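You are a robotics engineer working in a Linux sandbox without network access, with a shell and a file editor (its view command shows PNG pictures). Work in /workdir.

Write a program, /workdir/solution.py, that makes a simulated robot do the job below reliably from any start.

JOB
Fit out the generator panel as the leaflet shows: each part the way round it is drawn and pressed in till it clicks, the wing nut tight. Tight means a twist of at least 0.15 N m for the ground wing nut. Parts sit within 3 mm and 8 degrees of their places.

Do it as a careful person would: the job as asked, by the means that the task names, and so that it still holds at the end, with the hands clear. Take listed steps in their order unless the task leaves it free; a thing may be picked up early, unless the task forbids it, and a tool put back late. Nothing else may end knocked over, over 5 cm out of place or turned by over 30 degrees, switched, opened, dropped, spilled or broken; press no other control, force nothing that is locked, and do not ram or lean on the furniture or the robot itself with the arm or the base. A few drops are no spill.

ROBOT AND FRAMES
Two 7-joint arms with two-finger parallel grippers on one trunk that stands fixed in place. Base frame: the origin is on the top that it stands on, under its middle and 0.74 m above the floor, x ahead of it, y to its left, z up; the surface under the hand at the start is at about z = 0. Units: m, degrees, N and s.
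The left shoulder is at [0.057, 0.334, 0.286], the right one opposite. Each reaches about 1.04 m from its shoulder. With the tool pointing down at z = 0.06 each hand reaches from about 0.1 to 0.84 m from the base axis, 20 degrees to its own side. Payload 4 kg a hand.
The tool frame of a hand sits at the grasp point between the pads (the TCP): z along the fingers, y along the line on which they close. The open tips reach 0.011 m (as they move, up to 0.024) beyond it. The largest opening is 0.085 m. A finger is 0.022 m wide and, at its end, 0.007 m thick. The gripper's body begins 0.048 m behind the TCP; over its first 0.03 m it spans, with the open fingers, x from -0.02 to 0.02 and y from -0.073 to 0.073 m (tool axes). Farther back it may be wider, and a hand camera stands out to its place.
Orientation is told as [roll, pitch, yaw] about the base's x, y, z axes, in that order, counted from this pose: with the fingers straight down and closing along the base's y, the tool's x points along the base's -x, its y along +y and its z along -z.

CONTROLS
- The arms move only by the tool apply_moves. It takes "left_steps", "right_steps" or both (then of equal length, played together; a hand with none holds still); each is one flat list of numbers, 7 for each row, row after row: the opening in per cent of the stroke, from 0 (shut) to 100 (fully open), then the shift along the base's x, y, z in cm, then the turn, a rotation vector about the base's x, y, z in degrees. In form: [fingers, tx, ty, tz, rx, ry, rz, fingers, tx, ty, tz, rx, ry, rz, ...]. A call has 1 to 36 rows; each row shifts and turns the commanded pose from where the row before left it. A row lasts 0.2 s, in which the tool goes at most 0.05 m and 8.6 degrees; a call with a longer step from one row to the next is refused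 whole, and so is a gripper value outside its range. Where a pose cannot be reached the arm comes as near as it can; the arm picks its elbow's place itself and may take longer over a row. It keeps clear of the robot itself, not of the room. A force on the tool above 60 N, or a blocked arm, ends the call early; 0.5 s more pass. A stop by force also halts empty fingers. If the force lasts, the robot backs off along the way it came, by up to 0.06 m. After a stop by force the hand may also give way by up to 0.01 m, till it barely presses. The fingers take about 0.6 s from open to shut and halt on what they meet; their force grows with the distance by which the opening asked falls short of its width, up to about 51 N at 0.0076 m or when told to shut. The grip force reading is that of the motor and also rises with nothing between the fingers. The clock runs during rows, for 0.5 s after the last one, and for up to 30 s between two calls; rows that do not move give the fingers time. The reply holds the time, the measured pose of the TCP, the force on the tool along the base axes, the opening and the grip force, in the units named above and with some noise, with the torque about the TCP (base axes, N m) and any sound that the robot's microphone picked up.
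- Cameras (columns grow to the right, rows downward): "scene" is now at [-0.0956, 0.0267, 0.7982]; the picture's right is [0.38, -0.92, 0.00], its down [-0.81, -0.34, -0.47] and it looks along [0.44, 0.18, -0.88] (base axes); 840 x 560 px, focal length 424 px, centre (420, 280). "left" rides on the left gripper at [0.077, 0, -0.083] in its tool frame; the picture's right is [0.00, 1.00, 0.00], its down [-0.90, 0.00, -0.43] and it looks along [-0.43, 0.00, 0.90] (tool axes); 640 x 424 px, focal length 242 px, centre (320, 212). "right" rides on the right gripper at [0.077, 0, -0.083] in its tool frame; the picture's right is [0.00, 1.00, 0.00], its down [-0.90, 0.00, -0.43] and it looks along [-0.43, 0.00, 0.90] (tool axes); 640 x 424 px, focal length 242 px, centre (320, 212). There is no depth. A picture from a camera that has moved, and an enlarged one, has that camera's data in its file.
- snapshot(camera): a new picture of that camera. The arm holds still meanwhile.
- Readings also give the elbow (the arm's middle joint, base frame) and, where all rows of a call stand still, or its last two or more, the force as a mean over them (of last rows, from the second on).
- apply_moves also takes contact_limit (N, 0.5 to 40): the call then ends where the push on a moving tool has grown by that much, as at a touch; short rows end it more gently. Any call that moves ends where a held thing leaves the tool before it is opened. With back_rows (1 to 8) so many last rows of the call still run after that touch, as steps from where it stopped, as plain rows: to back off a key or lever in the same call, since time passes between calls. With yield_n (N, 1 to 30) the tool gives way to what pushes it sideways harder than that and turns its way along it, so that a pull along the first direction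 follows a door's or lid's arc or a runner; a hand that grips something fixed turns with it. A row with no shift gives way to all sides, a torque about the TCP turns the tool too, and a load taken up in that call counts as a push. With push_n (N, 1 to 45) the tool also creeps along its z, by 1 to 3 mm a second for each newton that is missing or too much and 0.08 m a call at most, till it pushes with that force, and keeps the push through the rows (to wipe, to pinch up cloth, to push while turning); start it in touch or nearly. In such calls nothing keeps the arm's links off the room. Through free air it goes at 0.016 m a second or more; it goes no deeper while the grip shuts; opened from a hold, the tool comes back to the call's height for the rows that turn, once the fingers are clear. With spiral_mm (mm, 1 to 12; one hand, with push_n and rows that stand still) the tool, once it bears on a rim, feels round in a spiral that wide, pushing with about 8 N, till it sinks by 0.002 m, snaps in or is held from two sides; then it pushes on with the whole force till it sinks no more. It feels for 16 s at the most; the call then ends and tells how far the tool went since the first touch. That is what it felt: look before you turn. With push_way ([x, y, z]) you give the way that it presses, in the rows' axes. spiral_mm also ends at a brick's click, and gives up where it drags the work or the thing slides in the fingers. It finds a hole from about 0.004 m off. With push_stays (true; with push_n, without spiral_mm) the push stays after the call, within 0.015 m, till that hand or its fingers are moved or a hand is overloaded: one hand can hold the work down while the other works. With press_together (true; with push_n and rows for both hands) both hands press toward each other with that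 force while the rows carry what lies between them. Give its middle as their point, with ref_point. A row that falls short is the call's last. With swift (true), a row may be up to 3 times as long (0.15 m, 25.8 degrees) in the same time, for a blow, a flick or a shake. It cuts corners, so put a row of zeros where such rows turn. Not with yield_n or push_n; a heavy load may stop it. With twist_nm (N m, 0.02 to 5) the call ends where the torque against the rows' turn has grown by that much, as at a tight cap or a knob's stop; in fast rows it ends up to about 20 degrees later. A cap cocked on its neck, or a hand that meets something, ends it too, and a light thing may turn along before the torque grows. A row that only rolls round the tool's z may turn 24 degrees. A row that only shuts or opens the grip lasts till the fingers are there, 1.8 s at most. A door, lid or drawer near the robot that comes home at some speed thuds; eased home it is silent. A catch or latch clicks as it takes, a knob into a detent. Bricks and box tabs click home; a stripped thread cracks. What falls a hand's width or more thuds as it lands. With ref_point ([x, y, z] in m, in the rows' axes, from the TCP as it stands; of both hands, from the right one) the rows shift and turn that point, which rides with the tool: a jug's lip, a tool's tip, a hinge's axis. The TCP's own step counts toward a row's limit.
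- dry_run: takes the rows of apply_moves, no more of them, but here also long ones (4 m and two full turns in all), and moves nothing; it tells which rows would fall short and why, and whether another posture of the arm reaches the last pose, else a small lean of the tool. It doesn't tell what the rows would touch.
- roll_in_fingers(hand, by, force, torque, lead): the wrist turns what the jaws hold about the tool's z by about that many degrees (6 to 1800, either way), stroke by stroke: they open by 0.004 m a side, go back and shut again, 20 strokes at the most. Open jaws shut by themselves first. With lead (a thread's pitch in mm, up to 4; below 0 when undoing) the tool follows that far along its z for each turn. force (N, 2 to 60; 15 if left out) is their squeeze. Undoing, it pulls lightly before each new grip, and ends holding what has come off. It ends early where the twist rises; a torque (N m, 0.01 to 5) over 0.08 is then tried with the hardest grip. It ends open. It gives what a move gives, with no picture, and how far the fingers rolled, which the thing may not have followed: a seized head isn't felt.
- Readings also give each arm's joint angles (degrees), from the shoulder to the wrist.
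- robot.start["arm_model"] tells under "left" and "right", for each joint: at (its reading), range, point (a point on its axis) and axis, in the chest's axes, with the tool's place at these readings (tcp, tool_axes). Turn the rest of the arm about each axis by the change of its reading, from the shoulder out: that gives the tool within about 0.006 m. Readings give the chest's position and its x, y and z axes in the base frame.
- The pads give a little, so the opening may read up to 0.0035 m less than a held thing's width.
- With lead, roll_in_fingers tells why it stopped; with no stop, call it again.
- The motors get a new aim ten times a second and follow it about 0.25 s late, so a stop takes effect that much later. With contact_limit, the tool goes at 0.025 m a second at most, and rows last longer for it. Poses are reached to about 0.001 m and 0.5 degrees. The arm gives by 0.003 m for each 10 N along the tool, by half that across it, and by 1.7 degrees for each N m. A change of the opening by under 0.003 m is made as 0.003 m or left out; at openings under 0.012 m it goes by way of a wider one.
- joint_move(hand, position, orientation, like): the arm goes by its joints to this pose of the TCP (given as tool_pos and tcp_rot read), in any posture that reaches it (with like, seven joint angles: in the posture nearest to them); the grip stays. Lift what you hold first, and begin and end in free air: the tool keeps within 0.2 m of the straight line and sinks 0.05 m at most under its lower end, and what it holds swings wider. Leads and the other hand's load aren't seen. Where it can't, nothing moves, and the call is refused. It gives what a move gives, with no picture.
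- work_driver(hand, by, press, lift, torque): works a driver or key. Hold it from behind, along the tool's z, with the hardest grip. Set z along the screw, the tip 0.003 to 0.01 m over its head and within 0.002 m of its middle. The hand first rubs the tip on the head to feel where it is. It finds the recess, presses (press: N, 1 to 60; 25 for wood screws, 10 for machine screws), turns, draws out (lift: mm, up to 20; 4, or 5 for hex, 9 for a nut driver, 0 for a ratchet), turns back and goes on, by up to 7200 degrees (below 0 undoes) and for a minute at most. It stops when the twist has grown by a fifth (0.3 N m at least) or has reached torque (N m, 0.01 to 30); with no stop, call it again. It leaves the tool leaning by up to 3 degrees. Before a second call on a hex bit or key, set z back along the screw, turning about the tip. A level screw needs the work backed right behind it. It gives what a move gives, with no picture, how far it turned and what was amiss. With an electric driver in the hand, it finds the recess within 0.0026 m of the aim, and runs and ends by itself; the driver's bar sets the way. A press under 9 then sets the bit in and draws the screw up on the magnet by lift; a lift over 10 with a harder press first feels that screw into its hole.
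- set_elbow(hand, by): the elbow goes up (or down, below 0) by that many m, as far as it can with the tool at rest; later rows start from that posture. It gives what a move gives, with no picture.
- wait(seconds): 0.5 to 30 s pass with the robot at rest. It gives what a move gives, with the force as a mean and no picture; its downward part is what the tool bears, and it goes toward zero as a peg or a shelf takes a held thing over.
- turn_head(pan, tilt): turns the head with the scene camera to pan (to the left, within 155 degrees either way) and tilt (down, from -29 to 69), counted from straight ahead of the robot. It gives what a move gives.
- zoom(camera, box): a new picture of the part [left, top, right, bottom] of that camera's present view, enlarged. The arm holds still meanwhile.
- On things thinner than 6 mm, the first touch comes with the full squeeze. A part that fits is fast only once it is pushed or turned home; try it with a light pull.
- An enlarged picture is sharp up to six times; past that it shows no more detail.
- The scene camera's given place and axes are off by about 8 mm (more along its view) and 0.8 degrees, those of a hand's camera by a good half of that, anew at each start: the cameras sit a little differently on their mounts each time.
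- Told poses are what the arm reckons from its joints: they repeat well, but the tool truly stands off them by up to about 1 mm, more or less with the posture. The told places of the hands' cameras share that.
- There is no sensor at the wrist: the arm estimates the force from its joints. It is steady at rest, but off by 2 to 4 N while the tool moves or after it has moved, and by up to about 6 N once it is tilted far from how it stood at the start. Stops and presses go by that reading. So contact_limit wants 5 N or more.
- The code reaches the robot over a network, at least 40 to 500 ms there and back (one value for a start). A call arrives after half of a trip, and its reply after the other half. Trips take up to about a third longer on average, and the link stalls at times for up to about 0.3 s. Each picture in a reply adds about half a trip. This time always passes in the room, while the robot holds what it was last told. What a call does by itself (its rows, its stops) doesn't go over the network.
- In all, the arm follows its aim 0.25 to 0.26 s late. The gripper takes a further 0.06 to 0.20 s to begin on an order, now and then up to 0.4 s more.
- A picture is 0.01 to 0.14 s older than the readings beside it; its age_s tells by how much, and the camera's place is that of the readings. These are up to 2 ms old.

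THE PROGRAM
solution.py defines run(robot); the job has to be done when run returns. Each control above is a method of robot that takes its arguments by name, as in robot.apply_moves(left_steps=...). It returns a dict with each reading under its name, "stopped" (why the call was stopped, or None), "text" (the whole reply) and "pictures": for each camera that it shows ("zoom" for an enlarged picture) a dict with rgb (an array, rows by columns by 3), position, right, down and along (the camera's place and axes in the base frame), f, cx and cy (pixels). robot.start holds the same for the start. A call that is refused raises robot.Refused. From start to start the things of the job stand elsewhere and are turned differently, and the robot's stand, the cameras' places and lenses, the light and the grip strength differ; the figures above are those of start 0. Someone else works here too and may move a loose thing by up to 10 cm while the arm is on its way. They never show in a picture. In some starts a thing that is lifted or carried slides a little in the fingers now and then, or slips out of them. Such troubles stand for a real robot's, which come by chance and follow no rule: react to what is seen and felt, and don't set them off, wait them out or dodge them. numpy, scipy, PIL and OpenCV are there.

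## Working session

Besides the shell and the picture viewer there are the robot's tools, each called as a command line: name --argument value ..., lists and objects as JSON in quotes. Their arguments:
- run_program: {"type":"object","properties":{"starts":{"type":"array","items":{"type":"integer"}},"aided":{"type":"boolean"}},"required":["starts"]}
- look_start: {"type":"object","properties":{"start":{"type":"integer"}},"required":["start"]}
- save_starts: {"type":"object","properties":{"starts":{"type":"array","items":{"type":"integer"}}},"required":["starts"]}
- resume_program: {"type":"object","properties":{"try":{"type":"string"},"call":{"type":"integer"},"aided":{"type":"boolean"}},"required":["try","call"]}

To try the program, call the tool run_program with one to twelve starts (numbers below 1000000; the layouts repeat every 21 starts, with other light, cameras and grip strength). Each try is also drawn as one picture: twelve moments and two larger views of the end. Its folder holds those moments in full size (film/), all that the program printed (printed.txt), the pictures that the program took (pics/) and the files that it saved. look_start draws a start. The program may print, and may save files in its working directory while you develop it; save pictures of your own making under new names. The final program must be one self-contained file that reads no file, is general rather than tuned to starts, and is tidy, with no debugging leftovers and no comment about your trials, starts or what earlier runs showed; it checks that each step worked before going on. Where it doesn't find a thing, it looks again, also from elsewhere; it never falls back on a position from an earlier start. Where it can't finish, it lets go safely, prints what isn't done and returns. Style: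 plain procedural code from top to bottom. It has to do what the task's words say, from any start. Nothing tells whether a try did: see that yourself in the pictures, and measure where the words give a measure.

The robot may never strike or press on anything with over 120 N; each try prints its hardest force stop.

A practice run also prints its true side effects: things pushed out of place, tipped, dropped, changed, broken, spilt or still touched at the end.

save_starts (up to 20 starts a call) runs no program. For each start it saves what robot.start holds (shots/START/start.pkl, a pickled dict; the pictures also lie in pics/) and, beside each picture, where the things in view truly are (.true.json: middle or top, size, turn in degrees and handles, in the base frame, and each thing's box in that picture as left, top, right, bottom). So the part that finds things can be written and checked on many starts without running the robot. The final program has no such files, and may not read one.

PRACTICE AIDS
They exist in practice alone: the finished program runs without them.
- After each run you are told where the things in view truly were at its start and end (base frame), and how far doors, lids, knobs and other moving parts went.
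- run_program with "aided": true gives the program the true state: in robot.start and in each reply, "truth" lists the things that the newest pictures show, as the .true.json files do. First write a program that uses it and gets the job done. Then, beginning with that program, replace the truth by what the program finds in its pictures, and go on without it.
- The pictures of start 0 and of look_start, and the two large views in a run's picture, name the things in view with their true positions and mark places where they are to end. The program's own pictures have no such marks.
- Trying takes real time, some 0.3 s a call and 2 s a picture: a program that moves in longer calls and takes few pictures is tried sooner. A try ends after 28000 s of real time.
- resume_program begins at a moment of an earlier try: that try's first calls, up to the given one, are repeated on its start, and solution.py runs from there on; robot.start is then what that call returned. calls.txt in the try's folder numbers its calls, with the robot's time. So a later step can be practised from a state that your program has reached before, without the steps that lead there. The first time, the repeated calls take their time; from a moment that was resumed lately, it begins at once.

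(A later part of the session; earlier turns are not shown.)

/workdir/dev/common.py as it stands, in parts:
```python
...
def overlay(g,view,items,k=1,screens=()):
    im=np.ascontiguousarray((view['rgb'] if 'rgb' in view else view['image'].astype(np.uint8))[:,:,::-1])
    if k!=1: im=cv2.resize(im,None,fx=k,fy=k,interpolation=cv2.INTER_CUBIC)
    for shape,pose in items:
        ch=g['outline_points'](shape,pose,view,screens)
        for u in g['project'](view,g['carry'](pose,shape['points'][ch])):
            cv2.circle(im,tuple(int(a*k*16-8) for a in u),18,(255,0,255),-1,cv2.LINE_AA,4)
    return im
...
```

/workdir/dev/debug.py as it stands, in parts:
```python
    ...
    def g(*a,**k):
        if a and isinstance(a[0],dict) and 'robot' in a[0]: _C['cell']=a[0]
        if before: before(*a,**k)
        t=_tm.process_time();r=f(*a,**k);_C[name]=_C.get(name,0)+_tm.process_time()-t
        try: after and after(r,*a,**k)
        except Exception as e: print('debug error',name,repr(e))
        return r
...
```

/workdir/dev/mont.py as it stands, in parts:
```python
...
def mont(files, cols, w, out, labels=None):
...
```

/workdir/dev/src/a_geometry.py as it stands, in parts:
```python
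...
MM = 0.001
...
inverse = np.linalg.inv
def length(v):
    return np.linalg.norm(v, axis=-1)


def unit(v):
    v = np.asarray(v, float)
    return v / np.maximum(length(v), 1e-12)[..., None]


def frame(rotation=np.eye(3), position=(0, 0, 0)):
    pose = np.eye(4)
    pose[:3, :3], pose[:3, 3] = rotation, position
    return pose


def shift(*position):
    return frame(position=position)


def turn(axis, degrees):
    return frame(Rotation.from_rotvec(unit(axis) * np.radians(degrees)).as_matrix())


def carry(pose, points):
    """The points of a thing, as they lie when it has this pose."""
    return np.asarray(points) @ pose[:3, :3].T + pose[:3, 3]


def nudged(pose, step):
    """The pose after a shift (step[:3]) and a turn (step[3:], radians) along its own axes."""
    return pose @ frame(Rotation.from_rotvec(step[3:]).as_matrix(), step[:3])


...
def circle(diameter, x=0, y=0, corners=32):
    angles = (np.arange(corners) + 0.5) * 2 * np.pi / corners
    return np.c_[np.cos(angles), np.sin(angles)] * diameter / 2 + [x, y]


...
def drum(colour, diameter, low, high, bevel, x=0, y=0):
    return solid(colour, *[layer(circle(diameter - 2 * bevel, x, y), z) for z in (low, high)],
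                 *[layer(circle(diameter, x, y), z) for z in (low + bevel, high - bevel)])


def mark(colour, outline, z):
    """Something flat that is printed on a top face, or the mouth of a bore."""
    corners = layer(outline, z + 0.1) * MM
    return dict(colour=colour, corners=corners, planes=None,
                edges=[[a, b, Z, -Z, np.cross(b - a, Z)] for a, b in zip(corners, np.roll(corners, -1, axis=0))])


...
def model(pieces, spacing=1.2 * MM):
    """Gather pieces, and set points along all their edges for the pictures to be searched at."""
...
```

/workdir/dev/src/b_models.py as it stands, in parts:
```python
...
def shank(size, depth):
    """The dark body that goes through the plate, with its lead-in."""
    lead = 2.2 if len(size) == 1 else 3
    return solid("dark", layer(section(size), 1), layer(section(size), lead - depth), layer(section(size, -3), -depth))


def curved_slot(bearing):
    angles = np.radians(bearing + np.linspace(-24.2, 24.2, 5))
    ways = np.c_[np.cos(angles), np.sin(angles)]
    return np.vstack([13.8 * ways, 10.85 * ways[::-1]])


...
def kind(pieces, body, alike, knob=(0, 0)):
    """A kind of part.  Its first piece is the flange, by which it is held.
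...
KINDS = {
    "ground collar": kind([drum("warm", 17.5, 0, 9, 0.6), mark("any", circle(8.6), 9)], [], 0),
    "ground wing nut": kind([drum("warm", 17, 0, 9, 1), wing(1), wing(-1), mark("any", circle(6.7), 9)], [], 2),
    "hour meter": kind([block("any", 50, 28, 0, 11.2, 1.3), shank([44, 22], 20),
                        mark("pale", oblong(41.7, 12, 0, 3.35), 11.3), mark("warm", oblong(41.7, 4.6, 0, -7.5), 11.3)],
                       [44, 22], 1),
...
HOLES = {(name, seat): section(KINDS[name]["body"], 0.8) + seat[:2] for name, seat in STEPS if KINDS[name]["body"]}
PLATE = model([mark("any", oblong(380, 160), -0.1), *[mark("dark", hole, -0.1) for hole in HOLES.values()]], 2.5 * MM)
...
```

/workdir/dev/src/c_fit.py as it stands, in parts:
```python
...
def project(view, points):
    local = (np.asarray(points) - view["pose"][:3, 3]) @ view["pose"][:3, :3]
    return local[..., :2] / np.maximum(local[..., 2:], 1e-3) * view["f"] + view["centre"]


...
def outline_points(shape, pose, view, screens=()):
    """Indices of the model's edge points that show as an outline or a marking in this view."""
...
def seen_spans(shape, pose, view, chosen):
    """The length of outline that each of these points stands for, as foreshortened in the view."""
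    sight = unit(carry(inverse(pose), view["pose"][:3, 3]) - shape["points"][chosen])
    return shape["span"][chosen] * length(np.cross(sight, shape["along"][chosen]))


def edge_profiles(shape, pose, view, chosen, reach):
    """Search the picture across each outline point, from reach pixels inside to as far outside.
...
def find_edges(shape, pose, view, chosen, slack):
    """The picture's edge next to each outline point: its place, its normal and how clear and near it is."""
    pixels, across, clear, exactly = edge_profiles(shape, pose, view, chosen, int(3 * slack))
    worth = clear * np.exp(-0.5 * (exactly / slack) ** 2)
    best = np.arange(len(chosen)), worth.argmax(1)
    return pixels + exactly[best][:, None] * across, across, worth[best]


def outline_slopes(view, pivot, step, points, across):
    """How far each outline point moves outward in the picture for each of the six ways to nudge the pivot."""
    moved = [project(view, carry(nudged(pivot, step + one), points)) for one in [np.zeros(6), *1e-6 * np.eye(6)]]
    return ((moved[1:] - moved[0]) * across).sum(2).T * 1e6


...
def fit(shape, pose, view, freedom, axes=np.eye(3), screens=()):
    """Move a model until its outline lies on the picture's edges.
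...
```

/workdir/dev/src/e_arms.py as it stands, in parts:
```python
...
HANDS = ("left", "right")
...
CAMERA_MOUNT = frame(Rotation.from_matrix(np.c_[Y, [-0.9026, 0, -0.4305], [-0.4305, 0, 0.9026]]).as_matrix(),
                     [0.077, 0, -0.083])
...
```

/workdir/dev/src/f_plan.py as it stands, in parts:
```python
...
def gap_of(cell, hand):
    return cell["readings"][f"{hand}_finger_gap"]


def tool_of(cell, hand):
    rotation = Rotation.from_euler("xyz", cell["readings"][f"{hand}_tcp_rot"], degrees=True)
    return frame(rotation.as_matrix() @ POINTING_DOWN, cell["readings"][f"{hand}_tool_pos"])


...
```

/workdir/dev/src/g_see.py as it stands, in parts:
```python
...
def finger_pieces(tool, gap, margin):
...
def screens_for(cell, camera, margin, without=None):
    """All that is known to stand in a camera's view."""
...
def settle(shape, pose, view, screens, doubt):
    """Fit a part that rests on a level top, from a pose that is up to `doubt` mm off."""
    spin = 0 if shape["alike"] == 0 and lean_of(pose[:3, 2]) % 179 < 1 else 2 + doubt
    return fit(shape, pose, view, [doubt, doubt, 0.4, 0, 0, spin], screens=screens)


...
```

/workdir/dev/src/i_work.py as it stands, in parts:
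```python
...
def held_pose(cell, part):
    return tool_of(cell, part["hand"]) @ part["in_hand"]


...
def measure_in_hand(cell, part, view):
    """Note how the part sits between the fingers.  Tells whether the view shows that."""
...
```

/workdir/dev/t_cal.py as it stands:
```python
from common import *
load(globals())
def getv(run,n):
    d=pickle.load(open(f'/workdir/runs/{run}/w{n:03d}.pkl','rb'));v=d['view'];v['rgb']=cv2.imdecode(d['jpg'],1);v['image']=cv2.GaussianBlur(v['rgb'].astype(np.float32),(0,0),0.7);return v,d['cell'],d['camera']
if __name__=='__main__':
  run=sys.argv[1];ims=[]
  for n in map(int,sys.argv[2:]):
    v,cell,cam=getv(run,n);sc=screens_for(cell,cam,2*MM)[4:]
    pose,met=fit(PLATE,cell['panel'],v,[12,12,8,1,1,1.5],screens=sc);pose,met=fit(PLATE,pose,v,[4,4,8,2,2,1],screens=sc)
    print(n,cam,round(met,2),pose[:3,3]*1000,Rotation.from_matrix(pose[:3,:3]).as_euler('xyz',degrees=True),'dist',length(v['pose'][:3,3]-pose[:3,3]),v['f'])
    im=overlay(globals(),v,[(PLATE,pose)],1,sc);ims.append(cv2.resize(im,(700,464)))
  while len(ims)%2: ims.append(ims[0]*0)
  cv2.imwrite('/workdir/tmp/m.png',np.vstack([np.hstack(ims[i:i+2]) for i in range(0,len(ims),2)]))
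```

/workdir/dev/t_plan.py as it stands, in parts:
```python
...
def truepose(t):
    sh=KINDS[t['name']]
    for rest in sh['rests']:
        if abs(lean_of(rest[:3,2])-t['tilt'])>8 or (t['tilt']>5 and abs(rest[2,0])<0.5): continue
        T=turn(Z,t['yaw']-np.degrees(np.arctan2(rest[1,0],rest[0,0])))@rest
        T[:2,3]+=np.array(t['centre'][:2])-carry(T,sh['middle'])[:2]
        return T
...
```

View /workdir/tmp/m.png

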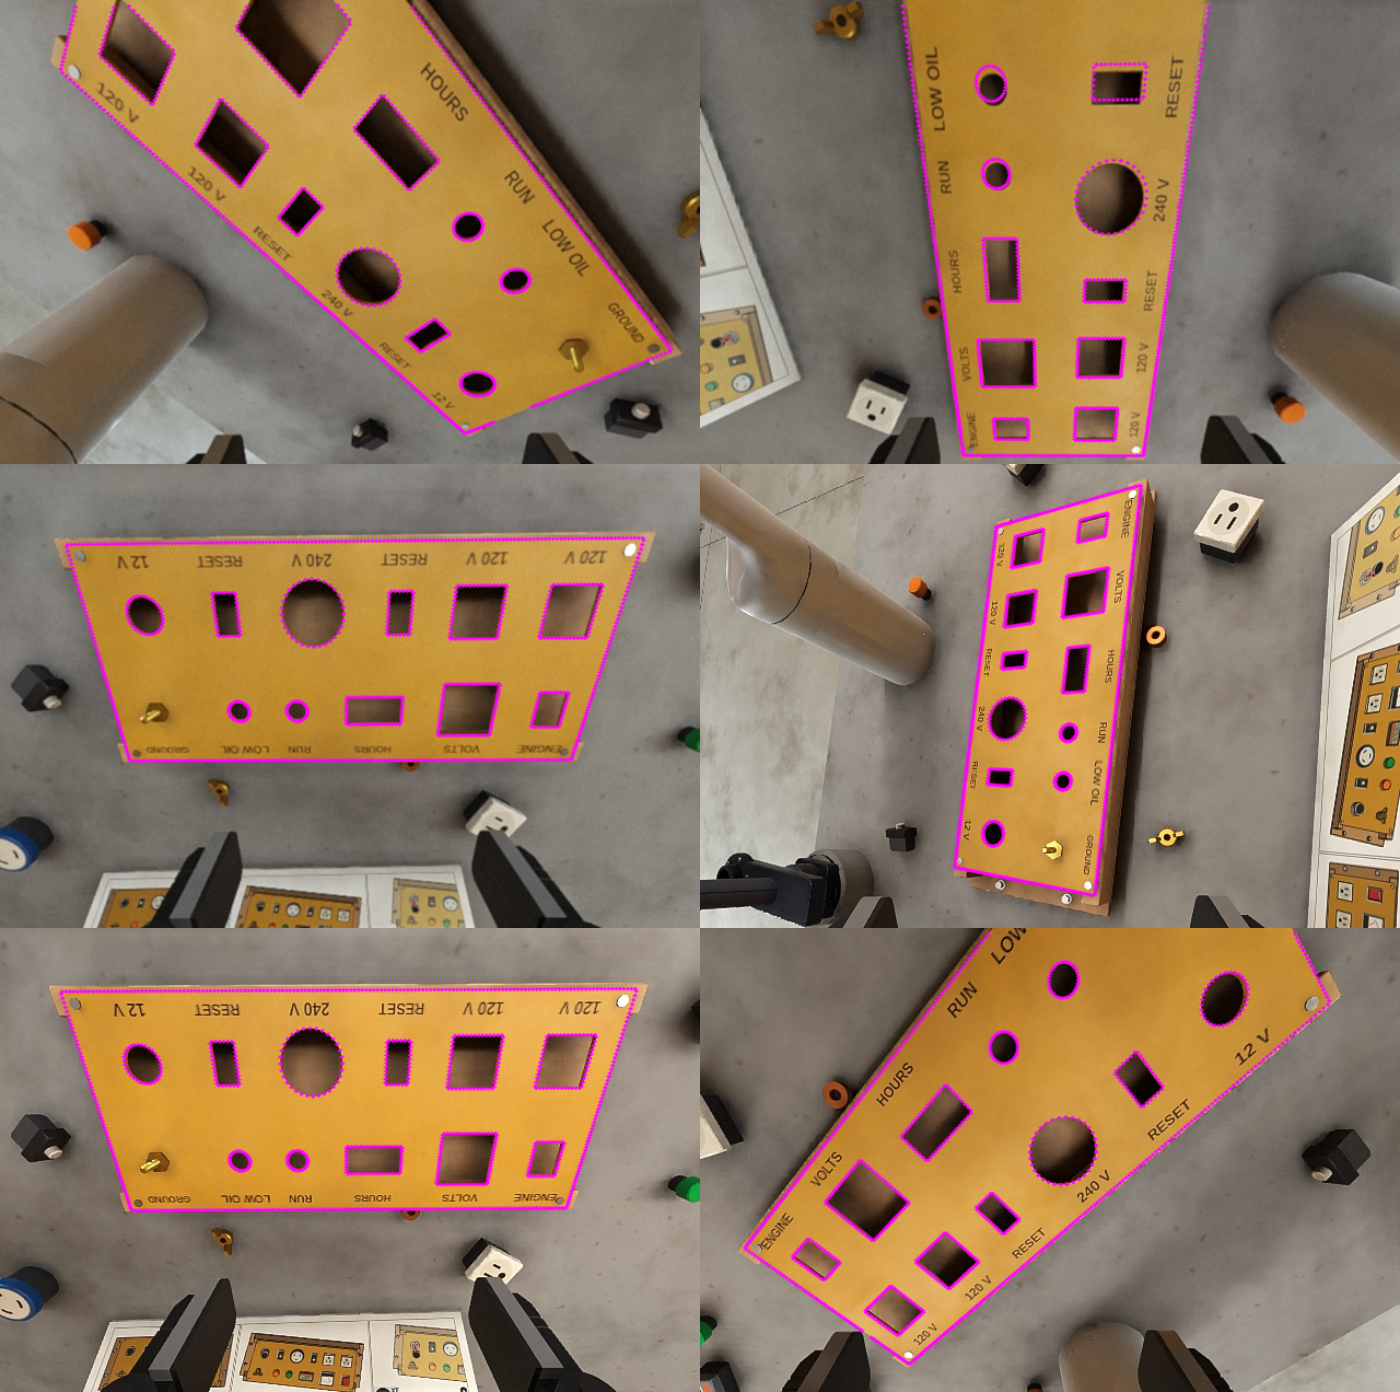

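```bash
cd /workdir/dev; cat > t_cal2.py <<'E'
from t_cal import *
def refine(shape,pose,view,screens,slacks):
    for slack in slacks:
        pivot=frame(np.eye(3),carry(pose,shape['middle']));relative=inverse(pivot)@pose
        chosen=outline_points(shape,pose,view,screens)
        found,across,worth=find_edges(shape,pose,view,chosen,slack)
        slopes=outline_slopes(view,pivot,np.zeros(6),carry(relative,shape['points'][chosen]),across)
        w=seen_spans(shape,pose,view,chosen);w/=w.sum();met=worth@w
        miss=((project(view,carry(pose,shape['points'][chosen]))-found)*across).sum(1)
        w=w*600*worth/slack**2
        step=np.linalg.solve(slopes.T@(slopes*w[:,None])+np.diag(1/np.repeat([0.01,0.03],3)**2),-slopes.T@(w*miss))
        pose=nudged(pivot,step)@relative
    return pose,met,np.sqrt((miss**2)@w/w.sum())
if __name__=='__main__':
  run=sys.argv[1];ims=[]
  for n in map(int,sys.argv[2:]):
    v,cell,cam=getv(run,n);sc=screens_for(cell,cam,2*MM)[4:]
    pose,met=fit(PLATE,cell['panel'],v,[12,12,8,1,1,1.5],screens=sc)
    p2,m2=fit(PLATE,pose,v,[4,4,8,2,2,1],screens=sc)
    p3,m3,r=refine(PLATE,pose,v,sc,[4,4,3,3,2,2,1.5,1.5,1,1,1,1])
    for p,m in ((pose,met),(p2,m2),(p3,m3)): print(n,cam,round(m,2),(p[:3,3]*1000).round(1),Rotation.from_matrix(p[:3,:3]).as_euler('xyz',degrees=True).round(2))
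    print('   rms px',r)
E
python3 t_cal2.py 014_start0 1 2 3 4 5 6 7
```

```text
1 left 0.86 [296.  238.1  41. ] [ -0.04  -0.1  -89.25]
1 left 0.86 [296.  238.1  41. ] [ -0.05  -0.1  -89.25]
1 left 0.86 [296.  238.1  41. ] [ -0.05  -0.1  -89.25]
   rms px 0.37889293582596634
2 left 0.62 [288.9 254.9  46.1] [ -0.28  -1.11 -89.81]
2 left 0.62 [288.9 254.9  46.3] [ -0.54  -1.19 -89.74]
2 left 0.6 [289.  255.8  44.5] [ -0.37  -0.99 -89.68]
   rms px 0.7109876675253161
3 left 0.82 [296.  250.4  39.7] [ -0.07   0.36 -89.8 ]
3 left 0.82 [296.  250.4  39.7] [ -0.07   0.37 -89.8 ]
3 left 0.82 [296.  250.4  39.7] [ -0.07   0.37 -89.8 ]
   rms px 0.3942580603534615
4 right 0.94 [299.9 247.9  46.3] [  0.     0.33 -89.95]
4 right 0.94 [299.9 247.9  46.3] [  0.01   0.34 -89.95]
4 right 0.94 [299.9 247.9  46.3] [  0.01   0.34 -89.95]
   rms px 0.22896672315467437
5 right 0.88 [298.3 248.3  41.4] [  0.29  -0.1  -90.05]
5 right 0.88 [298.3 248.3  41.4] [  0.35  -0.11 -90.06]
5 right 0.88 [298.3 248.3  41.4] [  0.35  -0.11 -90.06]
   rms px 0.33237136292743324
6 right 0.8 [297.5 249.2  42.2] [ -0.78   0.76 -90.05]
6 right 0.8 [297.5 249.1  42.2] [ -1.08   0.82 -90.05]
6 right 0.8 [297.5 249.1  42.2] [ -1.09   0.82 -90.05]
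   rms px 0.4624963198361228
7 scene 0.91 [295.6 249.7  40.6] [  0.08  -0.1  -90.  ]
7 scene 0.91 [295.6 249.7  40.6] [  0.09  -0.1  -90.  ]
7 scene 0.91 [295.6 249.7  40.6] [  0.09  -0.1  -90.  ]
   rms px 0.23688386701783104
```

```bash
cd /workdir/dev; cat > t_cal3.py <<'E'
from t_cal2 import *
def gen(v,pose,sc,free):
    x=np.zeros(10)
    def proj(x,P):
        L=carry(inverse(v['pose'])@nudged(pose,x[:6]),P);s=L[:,:2]/L[:,2:]
        s=s*(1+x[6]*(s**2).sum(1,keepdims=True)+x[9]*(s**2).sum(1,keepdims=True)**2)*(1+x[7])*[1,1+x[8]]
        return s*v['f']+v['centre']
    ch=outline_points(PLATE,pose,v,sc);P=PLATE['points'][ch];A=PLATE['along'][ch]
    pix,across,clear,exactly=edge_profiles(PLATE,pose,v,ch,8)
    for slack in (3,3,2,2,1.5,1,1,1):
        cur=((proj(x,P)-pix)*across).sum(1)
        worth=clear*np.exp(-0.5*((exactly-cur[:,None])/slack)**2);b=np.arange(len(ch)),worth.argmax(1);e=exactly[b];w=worth[b]
        def res(y): 
            return np.r_[(((proj(y,P)-pix)*across).sum(1)-e)*np.sqrt(w),y[6:]*np.where(free,0,1e6)]
        x=least_squares(res,x,x_scale=1e-3).x
    r=((proj(x,P)-pix)*across).sum(1)-e
    return x,w.mean(),np.sqrt(r**2@w/w.sum())
if __name__=='__main__':
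  run=sys.argv[1]
  for n in map(int,sys.argv[2:]):
    v,cell,cam=getv(run,n);sc=screens_for(cell,cam,2*MM)[4:]
    pose,met=fit(PLATE,cell['panel'],v,[12,12,8,1,1,1.5],screens=sc)
    for free in ([0,0,0,0],[1,0,0,0],[0,1,0,0],[1,1,0,0]):
        x,m,r=gen(v,pose,sc,np.array(free,bool));print(n,cam,free,x[6:].round(4),round(m,3),round(r,3))
E
python3 t_cal3.py 014_start0 1 2 3 4 6 7; python3 t_cal3.py 014_start1 1 2 4 6 7
```

```text
1 left [0, 0, 0, 0] [-0. -0. -0. -0.] 0.858 0.387
1 left [1, 0, 0, 0] [-0.0005 -0.     -0.     -0.    ] 0.858 0.386
1 left [0, 1, 0, 0] [-0.     -0.0016 -0.     -0.    ] 0.858 0.387
1 left [1, 1, 0, 0] [-0.0003 -0.0015 -0.     -0.    ] 0.858 0.387
2 left [0, 0, 0, 0] [ 0.  0. -0. -0.] 0.602 0.689
2 left [1, 0, 0, 0] [-0.0734  0.     -0.     -0.    ] 0.605 0.732
2 left [0, 1, 0, 0] [-0.      0.1391 -0.     -0.    ] 0.711 0.495
2 left [1, 1, 0, 0] [-0.0006  0.1386 -0.     -0.    ] 0.711 0.495
3 left [0, 0, 0, 0] [ 0. -0.  0.  0.] 0.817 0.4
3 left [1, 0, 0, 0] [ 0.0025 -0.      0.      0.    ] 0.818 0.397
3 left [0, 1, 0, 0] [ 0.     -0.0044 -0.      0.    ] 0.818 0.399
3 left [1, 1, 0, 0] [ 0.0023 -0.0029 -0.      0.    ] 0.819 0.396
4 right [0, 0, 0, 0] [0. 0. 0. 0.] 0.933 0.236
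4 right [1, 0, 0, 0] [ 0.0006  0.      0.     -0.    ] 0.933 0.235
4 right [0, 1, 0, 0] [ 0.      0.0106 -0.      0.    ] 0.934 0.233
4 right [1, 1, 0, 0] [ 0.0026  0.0133 -0.      0.    ] 0.934 0.232
6 right [0, 0, 0, 0] [-0.  0. -0. -0.] 0.793 0.493
6 right [1, 0, 0, 0] [-0.0044  0.     -0.      0.    ] 0.795 0.503
6 right [0, 1, 0, 0] [-0.     0.026  0.    -0.   ] 0.796 0.498
6 right [1, 1, 0, 0] [-0.006   0.0281  0.     -0.    ] 0.798 0.507
7 scene [0, 0, 0, 0] [ 0.  0. -0.  0.] 0.904 0.244
7 scene [1, 0, 0, 0] [ 0.0042  0.     -0.     -0.    ] 0.904 0.244
7 scene [0, 1, 0, 0] [ 0.      0.0083 -0.     -0.    ] 0.904 0.243
7 scene [1, 1, 0, 0] [ 0.0007  0.008  -0.     -0.    ] 0.904 0.243
1 left [0, 0, 0, 0] [ 0. -0.  0.  0.] 0.877 0.316
1 left [1, 0, 0, 0] [ 0.0008 -0.      0.      0.    ] 0.877 0.316
1 left [0, 1, 0, 0] [ 0.     -0.0063 -0.      0.    ] 0.878 0.311
1 left [1, 1, 0, 0] [ 0.0004 -0.0061 -0.      0.    ] 0.878 0.311
2 left [0, 0, 0, 0] [-0.  0. -0. -0.] 0.767 0.384
2 left [1, 0, 0, 0] [-0.01  0.   -0.   -0.  ] 0.772 0.389
2 left [0, 1, 0, 0] [0.    0.042 0.    0.   ] 0.776 0.452
2 left [1, 1, 0, 0] [ 0.0102  0.0581  0.     -0.    ] 0.774 0.467
4 right [0, 0, 0, 0] [-0.  0. -0. -0.] 0.702 0.482
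4 right [1, 0, 0, 0] [-0.0037  0.      0.      0.    ] 0.702 0.481
4 right [0, 1, 0, 0] [-0.      0.0078 -0.     -0.    ] 0.702 0.484
4 right [1, 1, 0, 0] [-0.0026  0.0065 -0.      0.    ] 0.702 0.483
6 right [0, 0, 0, 0] [ 0. -0.  0.  0.] 0.804 0.426
6 right [1, 0, 0, 0] [ 0.0024 -0.      0.      0.    ] 0.805 0.423
6 right [0, 1, 0, 0] [ 0.    -0.004  0.     0.   ] 0.805 0.423
6 right [1, 1, 0, 0] [ 0.0021 -0.0026  0.      0.    ] 0.805 0.421
7 scene [0, 0, 0, 0] [-0. -0.  0. -0.] 0.911 0.194
7 scene [1, 0, 0, 0] [-0.0034 -0.      0.      0.    ] 0.911 0.194
7 scene [0, 1, 0, 0] [-0.     -0.0063  0.      0.    ] 0.911 0.193
7 scene [1, 1, 0, 0] [-0.0013 -0.0046 -0.      0.    ] 0.911 0.193
```

```bash
cd /workdir/dev; cat > t_cal4.py <<'E'
from t_cal2 import *
run=sys.argv[1];ims=[]
rng=np.random.default_rng(0)
for n in map(int,sys.argv[2:]):
    v,cell,cam=getv(run,n);sc=screens_for(cell,cam,2*MM)[4:]
    pose,met=fit(PLATE,cell['panel'],v,[12,12,8,1,1,1.5],screens=sc)
    out=[refine(PLATE,nudged(pose,rng.normal(size=6)*[.003,.003,.005,.01,.01,.005]),v,sc,[4,3,3,2,2,1.5,1,1,1]) for _ in range(30)]
    out.sort(key=lambda o:-o[1])
    print(n,met)
    for p,m,r in out[:30:4]: print('  ',round(m,3),round(r,2),(p[:3,3]*1000).round(1),Rotation.from_matrix(p[:3,:3]).as_euler('xyz',degrees=True).round(2))
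    ims.append(np.vstack([overlay(globals(),v,[],2,sc)[:500],overlay(globals(),v,[(PLATE,out[0][0])],2,sc)[:500]])[:,250:1030])
cv2.imwrite('/workdir/tmp/m.png',np.hstack(ims))
E
python3 t_cal4.py 014_start0 2 6
```

```text
2 0.6156178695001977
   0.659 0.55 [288.8 256.6  40.9] [ -0.41  -0.08 -89.76]
   0.65 0.57 [288.8 256.6  41. ] [ -0.43  -0.11 -89.77]
   0.623 0.64 [288.9 254.9  46.3] [ -0.87  -1.19 -89.62]
   0.612 0.68 [288.9 255.3  45.8] [ -0.66  -1.21 -89.68]
   0.603 0.7 [288.9 255.6  45.3] [ -0.45  -1.16 -89.72]
   0.6 0.72 [289.  255.8  44.7] [ -0.4   -1.05 -89.7 ]
   0.599 0.71 [289.1 256.   43.8] [ -0.21  -0.85 -89.67]
   0.594 0.73 [288.9 256.1  43.9] [ -0.39  -0.9  -89.7 ]
6 0.7968820201559887
   0.8 0.47 [297.5 249.1  42.2] [ -1.1    0.82 -90.05]
   0.799 0.47 [297.5 249.1  42.2] [ -1.11   0.81 -90.05]
   0.798 0.47 [297.5 249.1  42.2] [ -1.11   0.82 -90.05]
   0.798 0.47 [297.5 249.1  42.2] [ -1.11   0.81 -90.05]
   0.798 0.47 [297.5 249.1  42.2] [ -1.11   0.81 -90.05]
   0.798 0.47 [297.5 249.1  42.2] [ -1.12   0.81 -90.05]
   0.746 0.55 [297.5 248.9  43.4] [ -1.51   0.46 -90.04]
   0.408 0.42 [304.6 249.2  41.7] [ -0.88   0.86 -89.87]
```

View /workdir/tmp/m.png

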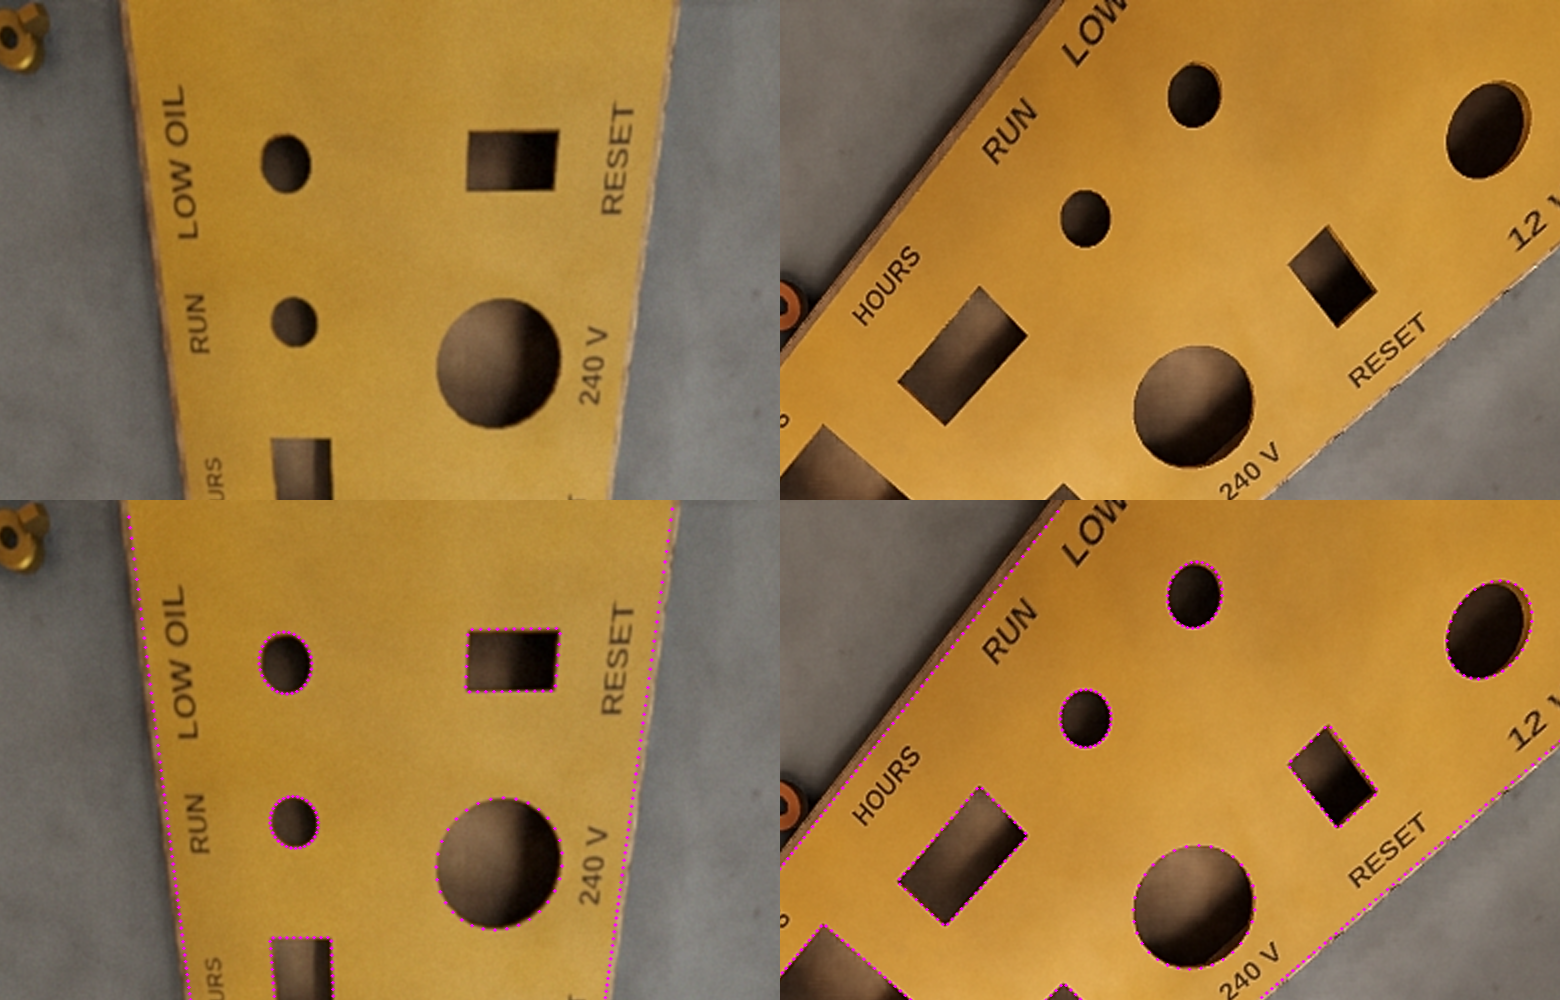

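```bash
cd /workdir/dev; cat > t_cal5.py <<'E'
from t_cal2 import *
def rim(hole,lip):
    piece=mark('dark',hole,-0.1)
    return dict(piece,edges=[[a,b,Z,-unit(o)-lip*Z,o] for a,b,_,_,o in piece['edges']])
MODELS={'plate':PLATE,'holes':model([mark('dark',h,-0.1) for h in HOLES.values()],2*MM),'near':model([rim(h,0.1) for h in HOLES.values()],1.2*MM),'near.25':model([rim(h,0.25) for h in HOLES.values()],1.2*MM)}
def adjust(sightings,panel,sig=0.4):
    cameras = ("scene", *HANDS)
    doubt = np.array([[6, 6, 12, 10, 10, 10], [3, 3, 5, 6, 6, 6], [3, 3, 5, 6, 6, 6]]) * MM
    def unpack(values): return panel @ shift(*values[:2], 0) @ turn(Z, np.degrees(values[2])), dict(zip(cameras, values[3:21].reshape(3, 6)))
    def misses(values):
        pose, errors = unpack(values);slips=values[21:].reshape(-1,3)
        rows = [values[3:21] / doubt.ravel(),slips.ravel()/(sig*MM)]
        for (camera, told, seen,pts),slip in zip(sightings,slips):
            expected, found = carry(inverse(shift(*slip)@nudged(told, errors[camera])) @ pose, pts), carry(seen, pts)
            rows += [((unit(expected) - unit(found)) /0.0008*np.sqrt(6/len(pts))).ravel()]
        return np.concatenate(rows)
    r=least_squares(misses, np.zeros(21+3*len(sightings)), x_scale=MM, loss="soft_l1", f_scale=2)
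    return unpack(r.x),r.x[21:].reshape(-1,3),r.cost
def evaluate(run,errors):
    out={'left':[],'right':[]}
    for f in sorted(glob.glob(f'/workdir/runs/{run}/w*.pkl')):
        n=int(f[-7:-4])
        if (run,n) not in CACHE:
            CACHE[run,n]=None
            v,cell,cam=getv(run,n)
            if cam=='scene' or v['f']<400 or n<8: continue
            for t in cell['readings'].get('truth',[]):
                if t['name'] not in KINDS or t['centre'][2]>0.03: continue
                from t_plan import truepose
                T=truepose(t)
                if T is None or length(project(v,np.array(t['centre']))-[320,212])>60: continue
                p,m=settle(KINDS[t['name']],T,v,screens_for(dict(cell,parts=[]),cam,MM),3)
                if m>0.6: CACHE[run,n]=(cam,v['told'],inverse(v['pose'])@np.r_[carry(p,KINDS[t['name']]['middle']),1],np.array(t['centre']),carry(p,KINDS[t['name']]['middle'])[2])
        c=CACHE[run,n]
        if c:
            cam,told,pc,true,z=c;C=nudged(told,errors[cam]);r=C[:3,:3]@pc[:3];P=C[:3,3]+r*(z-C[2,3])/r[2]
            tool=told@inverse(CAMERA_MOUNT);out[cam].append(((P-true)*[1,1,0])@tool[:3,:3]*1000)
    return ' '.join('%s mean %s sd %s'%(h,np.mean(o,0)[:2].round(1),np.std(o,0)[:2].round(1)) for h,o in out.items())
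CACHE={}
if __name__=='__main__':
 for run in sys.argv[1:]:
  for name,M in MODELS.items():
    S=[]
    for n in range(1,8):
        v,cell,cam=getv(run,n);sc=screens_for(cell,cam,2*MM)[4:]
        pose,met=fit(PLATE if name=='plate' else MODELS['holes'],cell['panel'],v,[12,12,8,1,1,1.5],screens=sc)
        pose,met=fit(M,pose,v,[2,2,4,1.5,1.5,0.5],screens=sc)
        ch=outline_points(M,pose,v,sc);S.append((cam,v['told'],inverse(v['pose'])@pose,M['points'][ch][::len(ch)//12]))
        print('%.2f'%met,end=' ')
    (panel,errors),slips,cost=adjust(S,cell['panel'])
    print(name,(panel[:2,3]*1000).round(1),'cost %.1f'%cost,(errors['left']*1000).round(1),(errors['right']*1000).round(1),'slip',np.abs(slips).max().round(4));print('      ',evaluate(run,errors))
E
python3 t_cal5.py 014_start0 014_start1
```

```text
0.86 0.62 0.82 0.94 0.88 0.80 0.91 plate [295.  249.4] cost 75.6 [ -7.2  -6.3  -2.4  -4.7 -13.1   6.8] [-1.8 -3.5  5.3 -2.  -0.7  3. ] slip 0.0031
       left mean [-0.7  0.4] sd [1.1 0.7] right mean [0.5 0.8] sd [0.6 0.4]
0.86 0.89 0.89 0.96 0.96 0.95 0.94 holes [294.9 249.7] cost 27.3 [ -6.9  -4.7  -3.6   1.6 -13.4   7.2] [-1.5 -4.   4.7 -4.6 -1.7  3.9] slip 0.0012
       left mean [-1.   0.7] sd [1.1 0.7] right mean [0.6 0.8] sd [0.6 0.4]
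0.93 0.93 0.93 0.98 0.97 0.97 0.97 near [294.8 249.6] cost 25.3 [ -7.4  -5.6  -2.8  -0.2 -10.3   4.4] [-1.5 -4.1  5.1 -4.8 -0.3  0.6] slip 0.0015
       left mean [-0.4  0.7] sd [1.1 0.7] right mean [0.6 1. ] sd [0.6 0.4]
0.90 0.88 0.89 0.97 0.96 0.96 0.95 near.25 [294.8 249.7] cost 27.6 [ -7.2  -4.5  -3.1   3.3 -11.2   5.1] [-1.5 -4.1  5.  -4.9 -0.8  1.4] slip 0.0015
       left mean [-0.9  0.7] sd [1.1 0.7] right mean [0.6 1. ] sd [0.6 0.4]
0.88 0.78 0.85 0.69 0.71 0.81 0.92 plate [499.4  -4.1] cost 17.0 [-0.2 -2.3  9.2  4.7 -5.8 -0.7] [-1.7 -5.1 -1.4  0.4  4.2  4.5] slip 0.0009
       left mean [-0.7 -0.3] sd [0.6 0.5] right mean [-0.8 -0.6] sd [0.7 0.3]
0.94 0.95 0.95 0.69 0.84 0.87 0.96 holes [499.3  -4.1] cost 34.0 [-0.1 -2.3  8.7  3.2 -5.3 -3.5] [-0.5 -5.1 -2.2 -0.6  0.8  0.4] slip 0.0007
       left mean [-0.9 -0.1] sd [0.6 0.5] right mean [-1.1 -0.1] sd [0.7 0.3]
0.97 0.98 0.97 0.94 0.91 0.92 0.97 near [499.5  -4. ] cost 14.7 [-0.1 -2.8  9.   2.7 -6.6 -0.3] [-1.5 -4.9 -0.8  2.1  4.2  4.8] slip 0.0011
       left mean [-0.6 -0.3] sd [0.5 0.5] right mean [-0.7 -0.4] sd [0.7 0.3]
0.96 0.95 0.96 0.92 0.87 0.88 0.97 near.25 [499.5  -4. ] cost 15.6 [-0.  -2.2  8.9  4.6 -6.7 -0.6] [-1.5 -4.5 -1.   2.9  4.1  4.8] slip 0.0011
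       left mean [-0.8 -0.3] sd [0.6 0.5] right mean [-0.9 -0.4] sd [0.7 0.3]
```

```bash
cd /workdir/dev; cat > t_held.py <<'E'
from t_cal import *
ims=[];labs=[]
for a in sys.argv[1:]:
    if '_' in a: run=a;continue
    v,cell,cam=getv(run,int(a));part=[p for p in cell['parts'] if p['state']=='held'][0]
    T=held_pose(cell,part);c=project(v,carry(T,KINDS[part['name']]['middle']));k=2
    ok=measure_in_hand(cell,part,v)
    im=overlay(globals(),v,[(KINDS[part['name']],part['pose'])],k,finger_pieces(tool_of(cell,cam),gap_of(cell,cam),0.5*MM))
    im0=overlay(globals(),v,[],k);g=lambda im:(255*(im/255.)**0.6).astype(np.uint8)
    ims+=[g(im0),g(im)];labs+=[a,str(ok)]
mont(ims,2,760,'/workdir/tmp/m.png',labs)
E
python3 t_held.py 014_start0 111 014_start1 103 92
```

```text
(no output)
```

View /workdir/tmp/m.png

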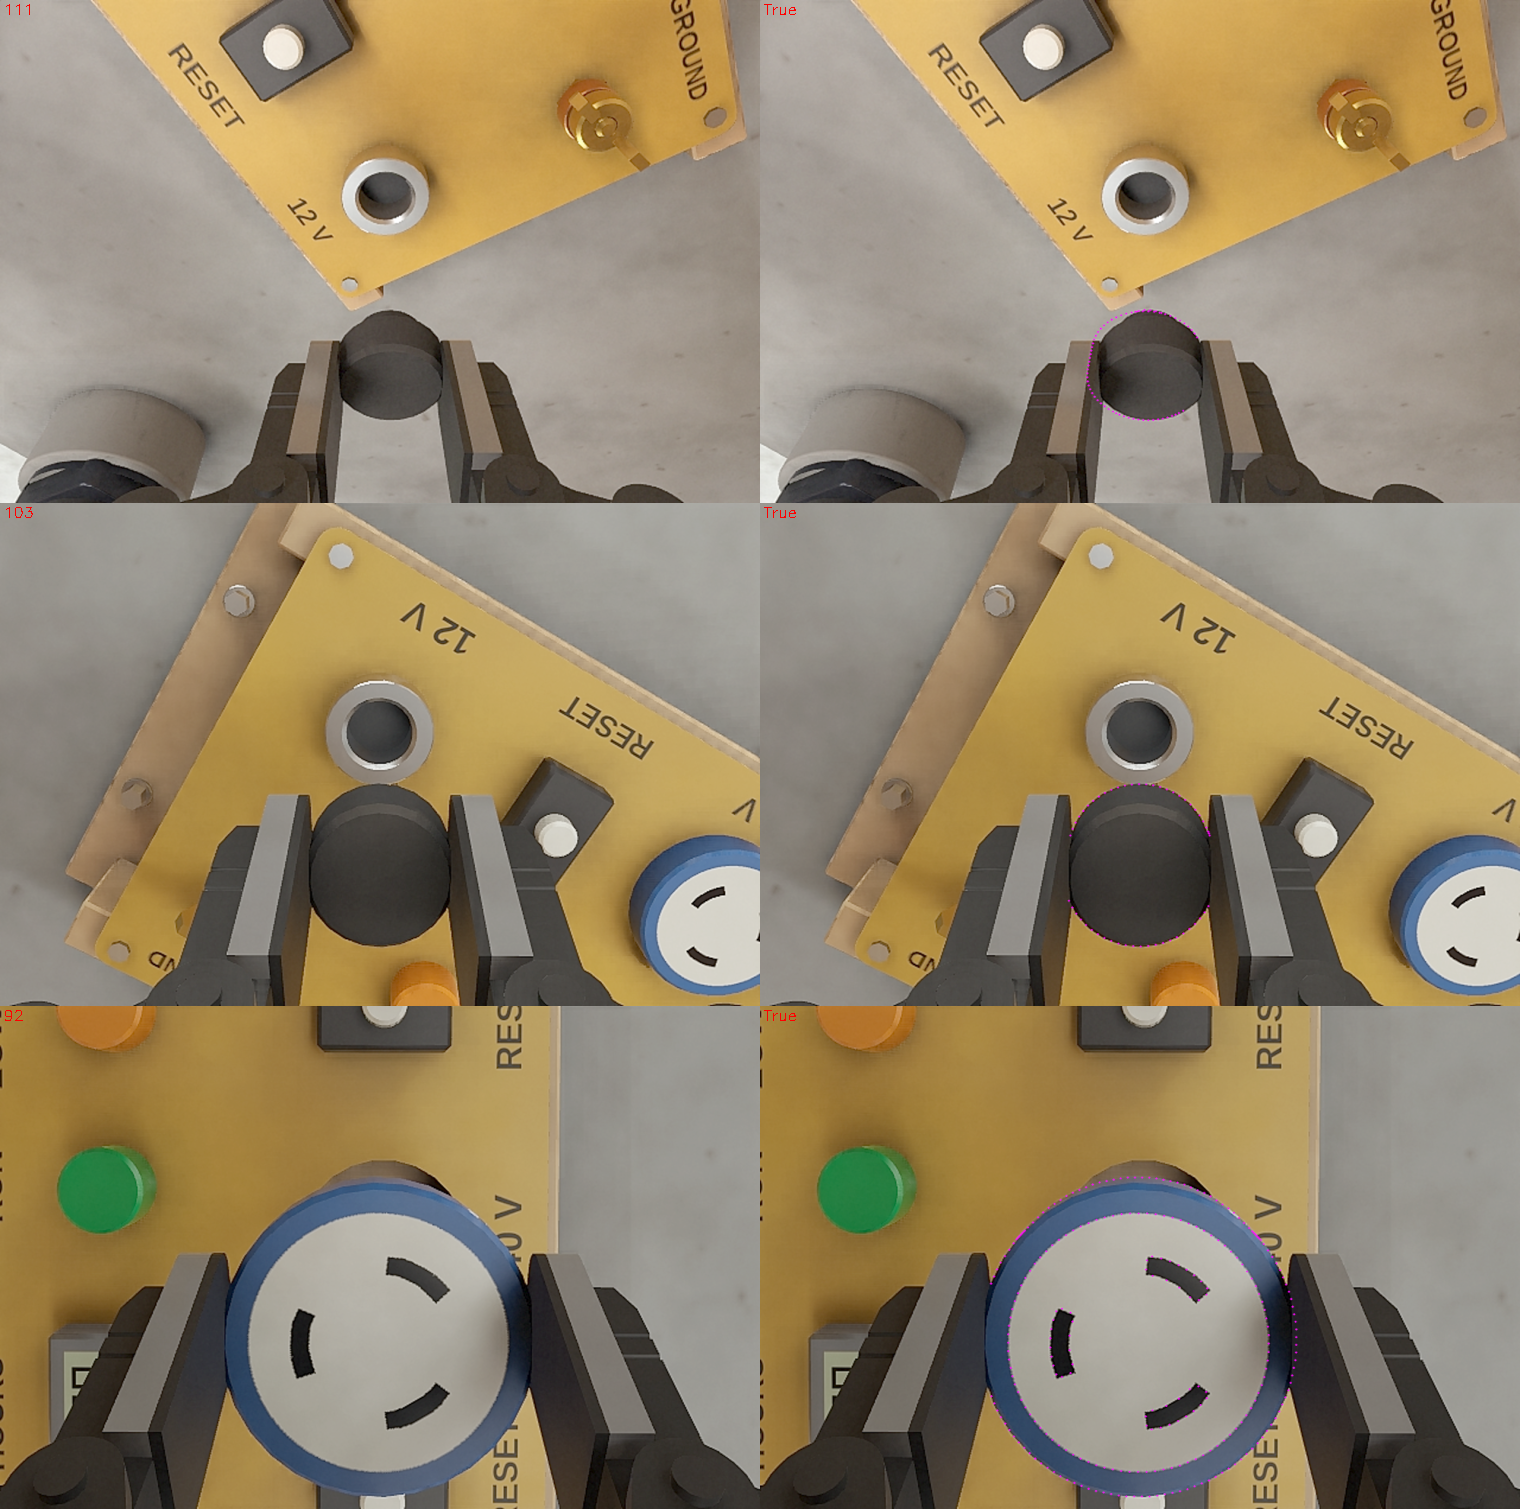

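```bash
cd /workdir/dev; cat > t_dim.py <<'E'
from t_cal5 import *
def errs(run):
    S=[]
    for n in range(1,8):
        v,cell,cam=getv(run,n);sc=screens_for(cell,cam,2*MM)[4:];M=MODELS['near']
        pose,met=fit(MODELS['holes'],cell['panel'],v,[12,12,8,1,1,1.5],screens=sc)
        pose,met=fit(M,pose,v,[2,2,4,1.5,1.5,0.5],screens=sc)
        ch=outline_points(M,pose,v,sc);S.append((cam,v['told'],inverse(v['pose'])@pose,M['points'][ch][::len(ch)//12]))
    return adjust(S,cell['panel'])[0]
E={r:errs(r) for r in ('014_start0','014_start1')}
def views(name,lst):
    out=[]
    for run,n in lst:
        v,cell,cam=getv(run,n);v['pose']=nudged(v['told'],E[run][1][cam])
        t=[t for t in cell['readings']['truth'] if t['name']==name][0]
        out.append((v,t,finger_pieces(tool_of(cell,cam),gap_of(cell,cam),0.5*MM) if cam!='scene' else []))
    return out
def score(make,V,floor):
    sh=make;r=[]
    for (v,t,sc),f in zip(V,floor):
        z={'t':sh['depth'],'s':None}[f[0]] if f[0]=='t' else f[1]
        T=shift(*t['centre'][:2],z)@turn(Z,t['yaw'])
        p,m=fit(sh,T,v,[1.5,1.5,0.3,0,0,1],screens=sc);p,m=fit(sh,p,v,[.5,.5,0.3,0,0,1],screens=sc);r.append(m)
    return np.array(r)
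V=views('dust cap',[('014_start0',17),('014_start0',110),('014_start1',21),('014_start1',102),('014_start0',112),('014_start1',104)])
res=[]
for d in (26,26.5,27):
  for h in (9,10,11):
    for b in (0.7,1.2):
        r=score(kind([drum("dark", d, 0, h, b), shank([18], 18-h)], [], 0),V,['t']*4+[('s',0.053)]*2);res.append((r.mean(),d,h,b,r.round(2)))
for r in sorted(res,key=lambda r:-r[0])[:6]: print(r)
V=views('round outlet',[('014_start0',10),('014_start0',98),('014_start0',102),('014_start1',91),('014_start0',104),('014_start1',93)])
res=[]
for d in (49.5,50,50.5):
  for h in (11.2,11.8,12.3):
    for tot in (36.6,37.2):
        r=score(kind([drum("blue", d, 0, h, 1.2), shank([44], tot-h), mark("pale", circle(40.8), h),*[mark("dark", curved_slot(bearing), h) for bearing in (90, 210, 330)]], [44], 3),V,['t']*4+[('s',0.042)]*2);res.append((r.mean(),d,h,tot,r.round(2)))
for r in sorted(res,key=lambda r:-r[0])[:6]: print(r)
E
python3 t_dim.py
```

```text
(np.float64(0.9325628482743177), 27, 10, 0.7, array([0.96, 0.94, 0.82, 0.97, 0.95, 0.97]))
(np.float64(0.9279203942756314), 27, 11, 1.2, array([0.96, 0.95, 0.8 , 0.97, 0.94, 0.96]))
(np.float64(0.8944021342554741), 26.5, 11, 0.7, array([0.89, 0.89, 0.8 , 0.92, 0.92, 0.94]))
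(np.float64(0.875522024750978), 27, 9, 0.7, array([0.93, 0.86, 0.72, 0.95, 0.85, 0.95]))
(np.float64(0.8753398854140692), 27, 10, 1.2, array([0.92, 0.85, 0.71, 0.95, 0.86, 0.96]))
(np.float64(0.8700593148915621), 27, 11, 0.7, array([0.86, 0.87, 0.78, 0.94, 0.85, 0.93]))
(np.float64(0.8871757770559997), 50, 12.3, 37.2, array([0.87, 0.89, 0.89, 0.93, 0.83, 0.91]))
(np.float64(0.8754396920479546), 50, 11.8, 37.2, array([0.82, 0.88, 0.88, 0.93, 0.82, 0.92]))
(np.float64(0.8692870534721694), 50, 12.3, 36.6, array([0.8 , 0.87, 0.87, 0.93, 0.83, 0.91]))
(np.float64(0.8591007631085587), 50, 11.8, 36.6, array([0.76, 0.86, 0.86, 0.93, 0.82, 0.92]))
(np.float64(0.8521266254434311), 50, 11.2, 37.2, array([0.77, 0.85, 0.85, 0.93, 0.78, 0.93]))
(np.float64(0.8352762859717678), 50, 11.2, 36.6, array([0.71, 0.83, 0.84, 0.93, 0.78, 0.93]))
```

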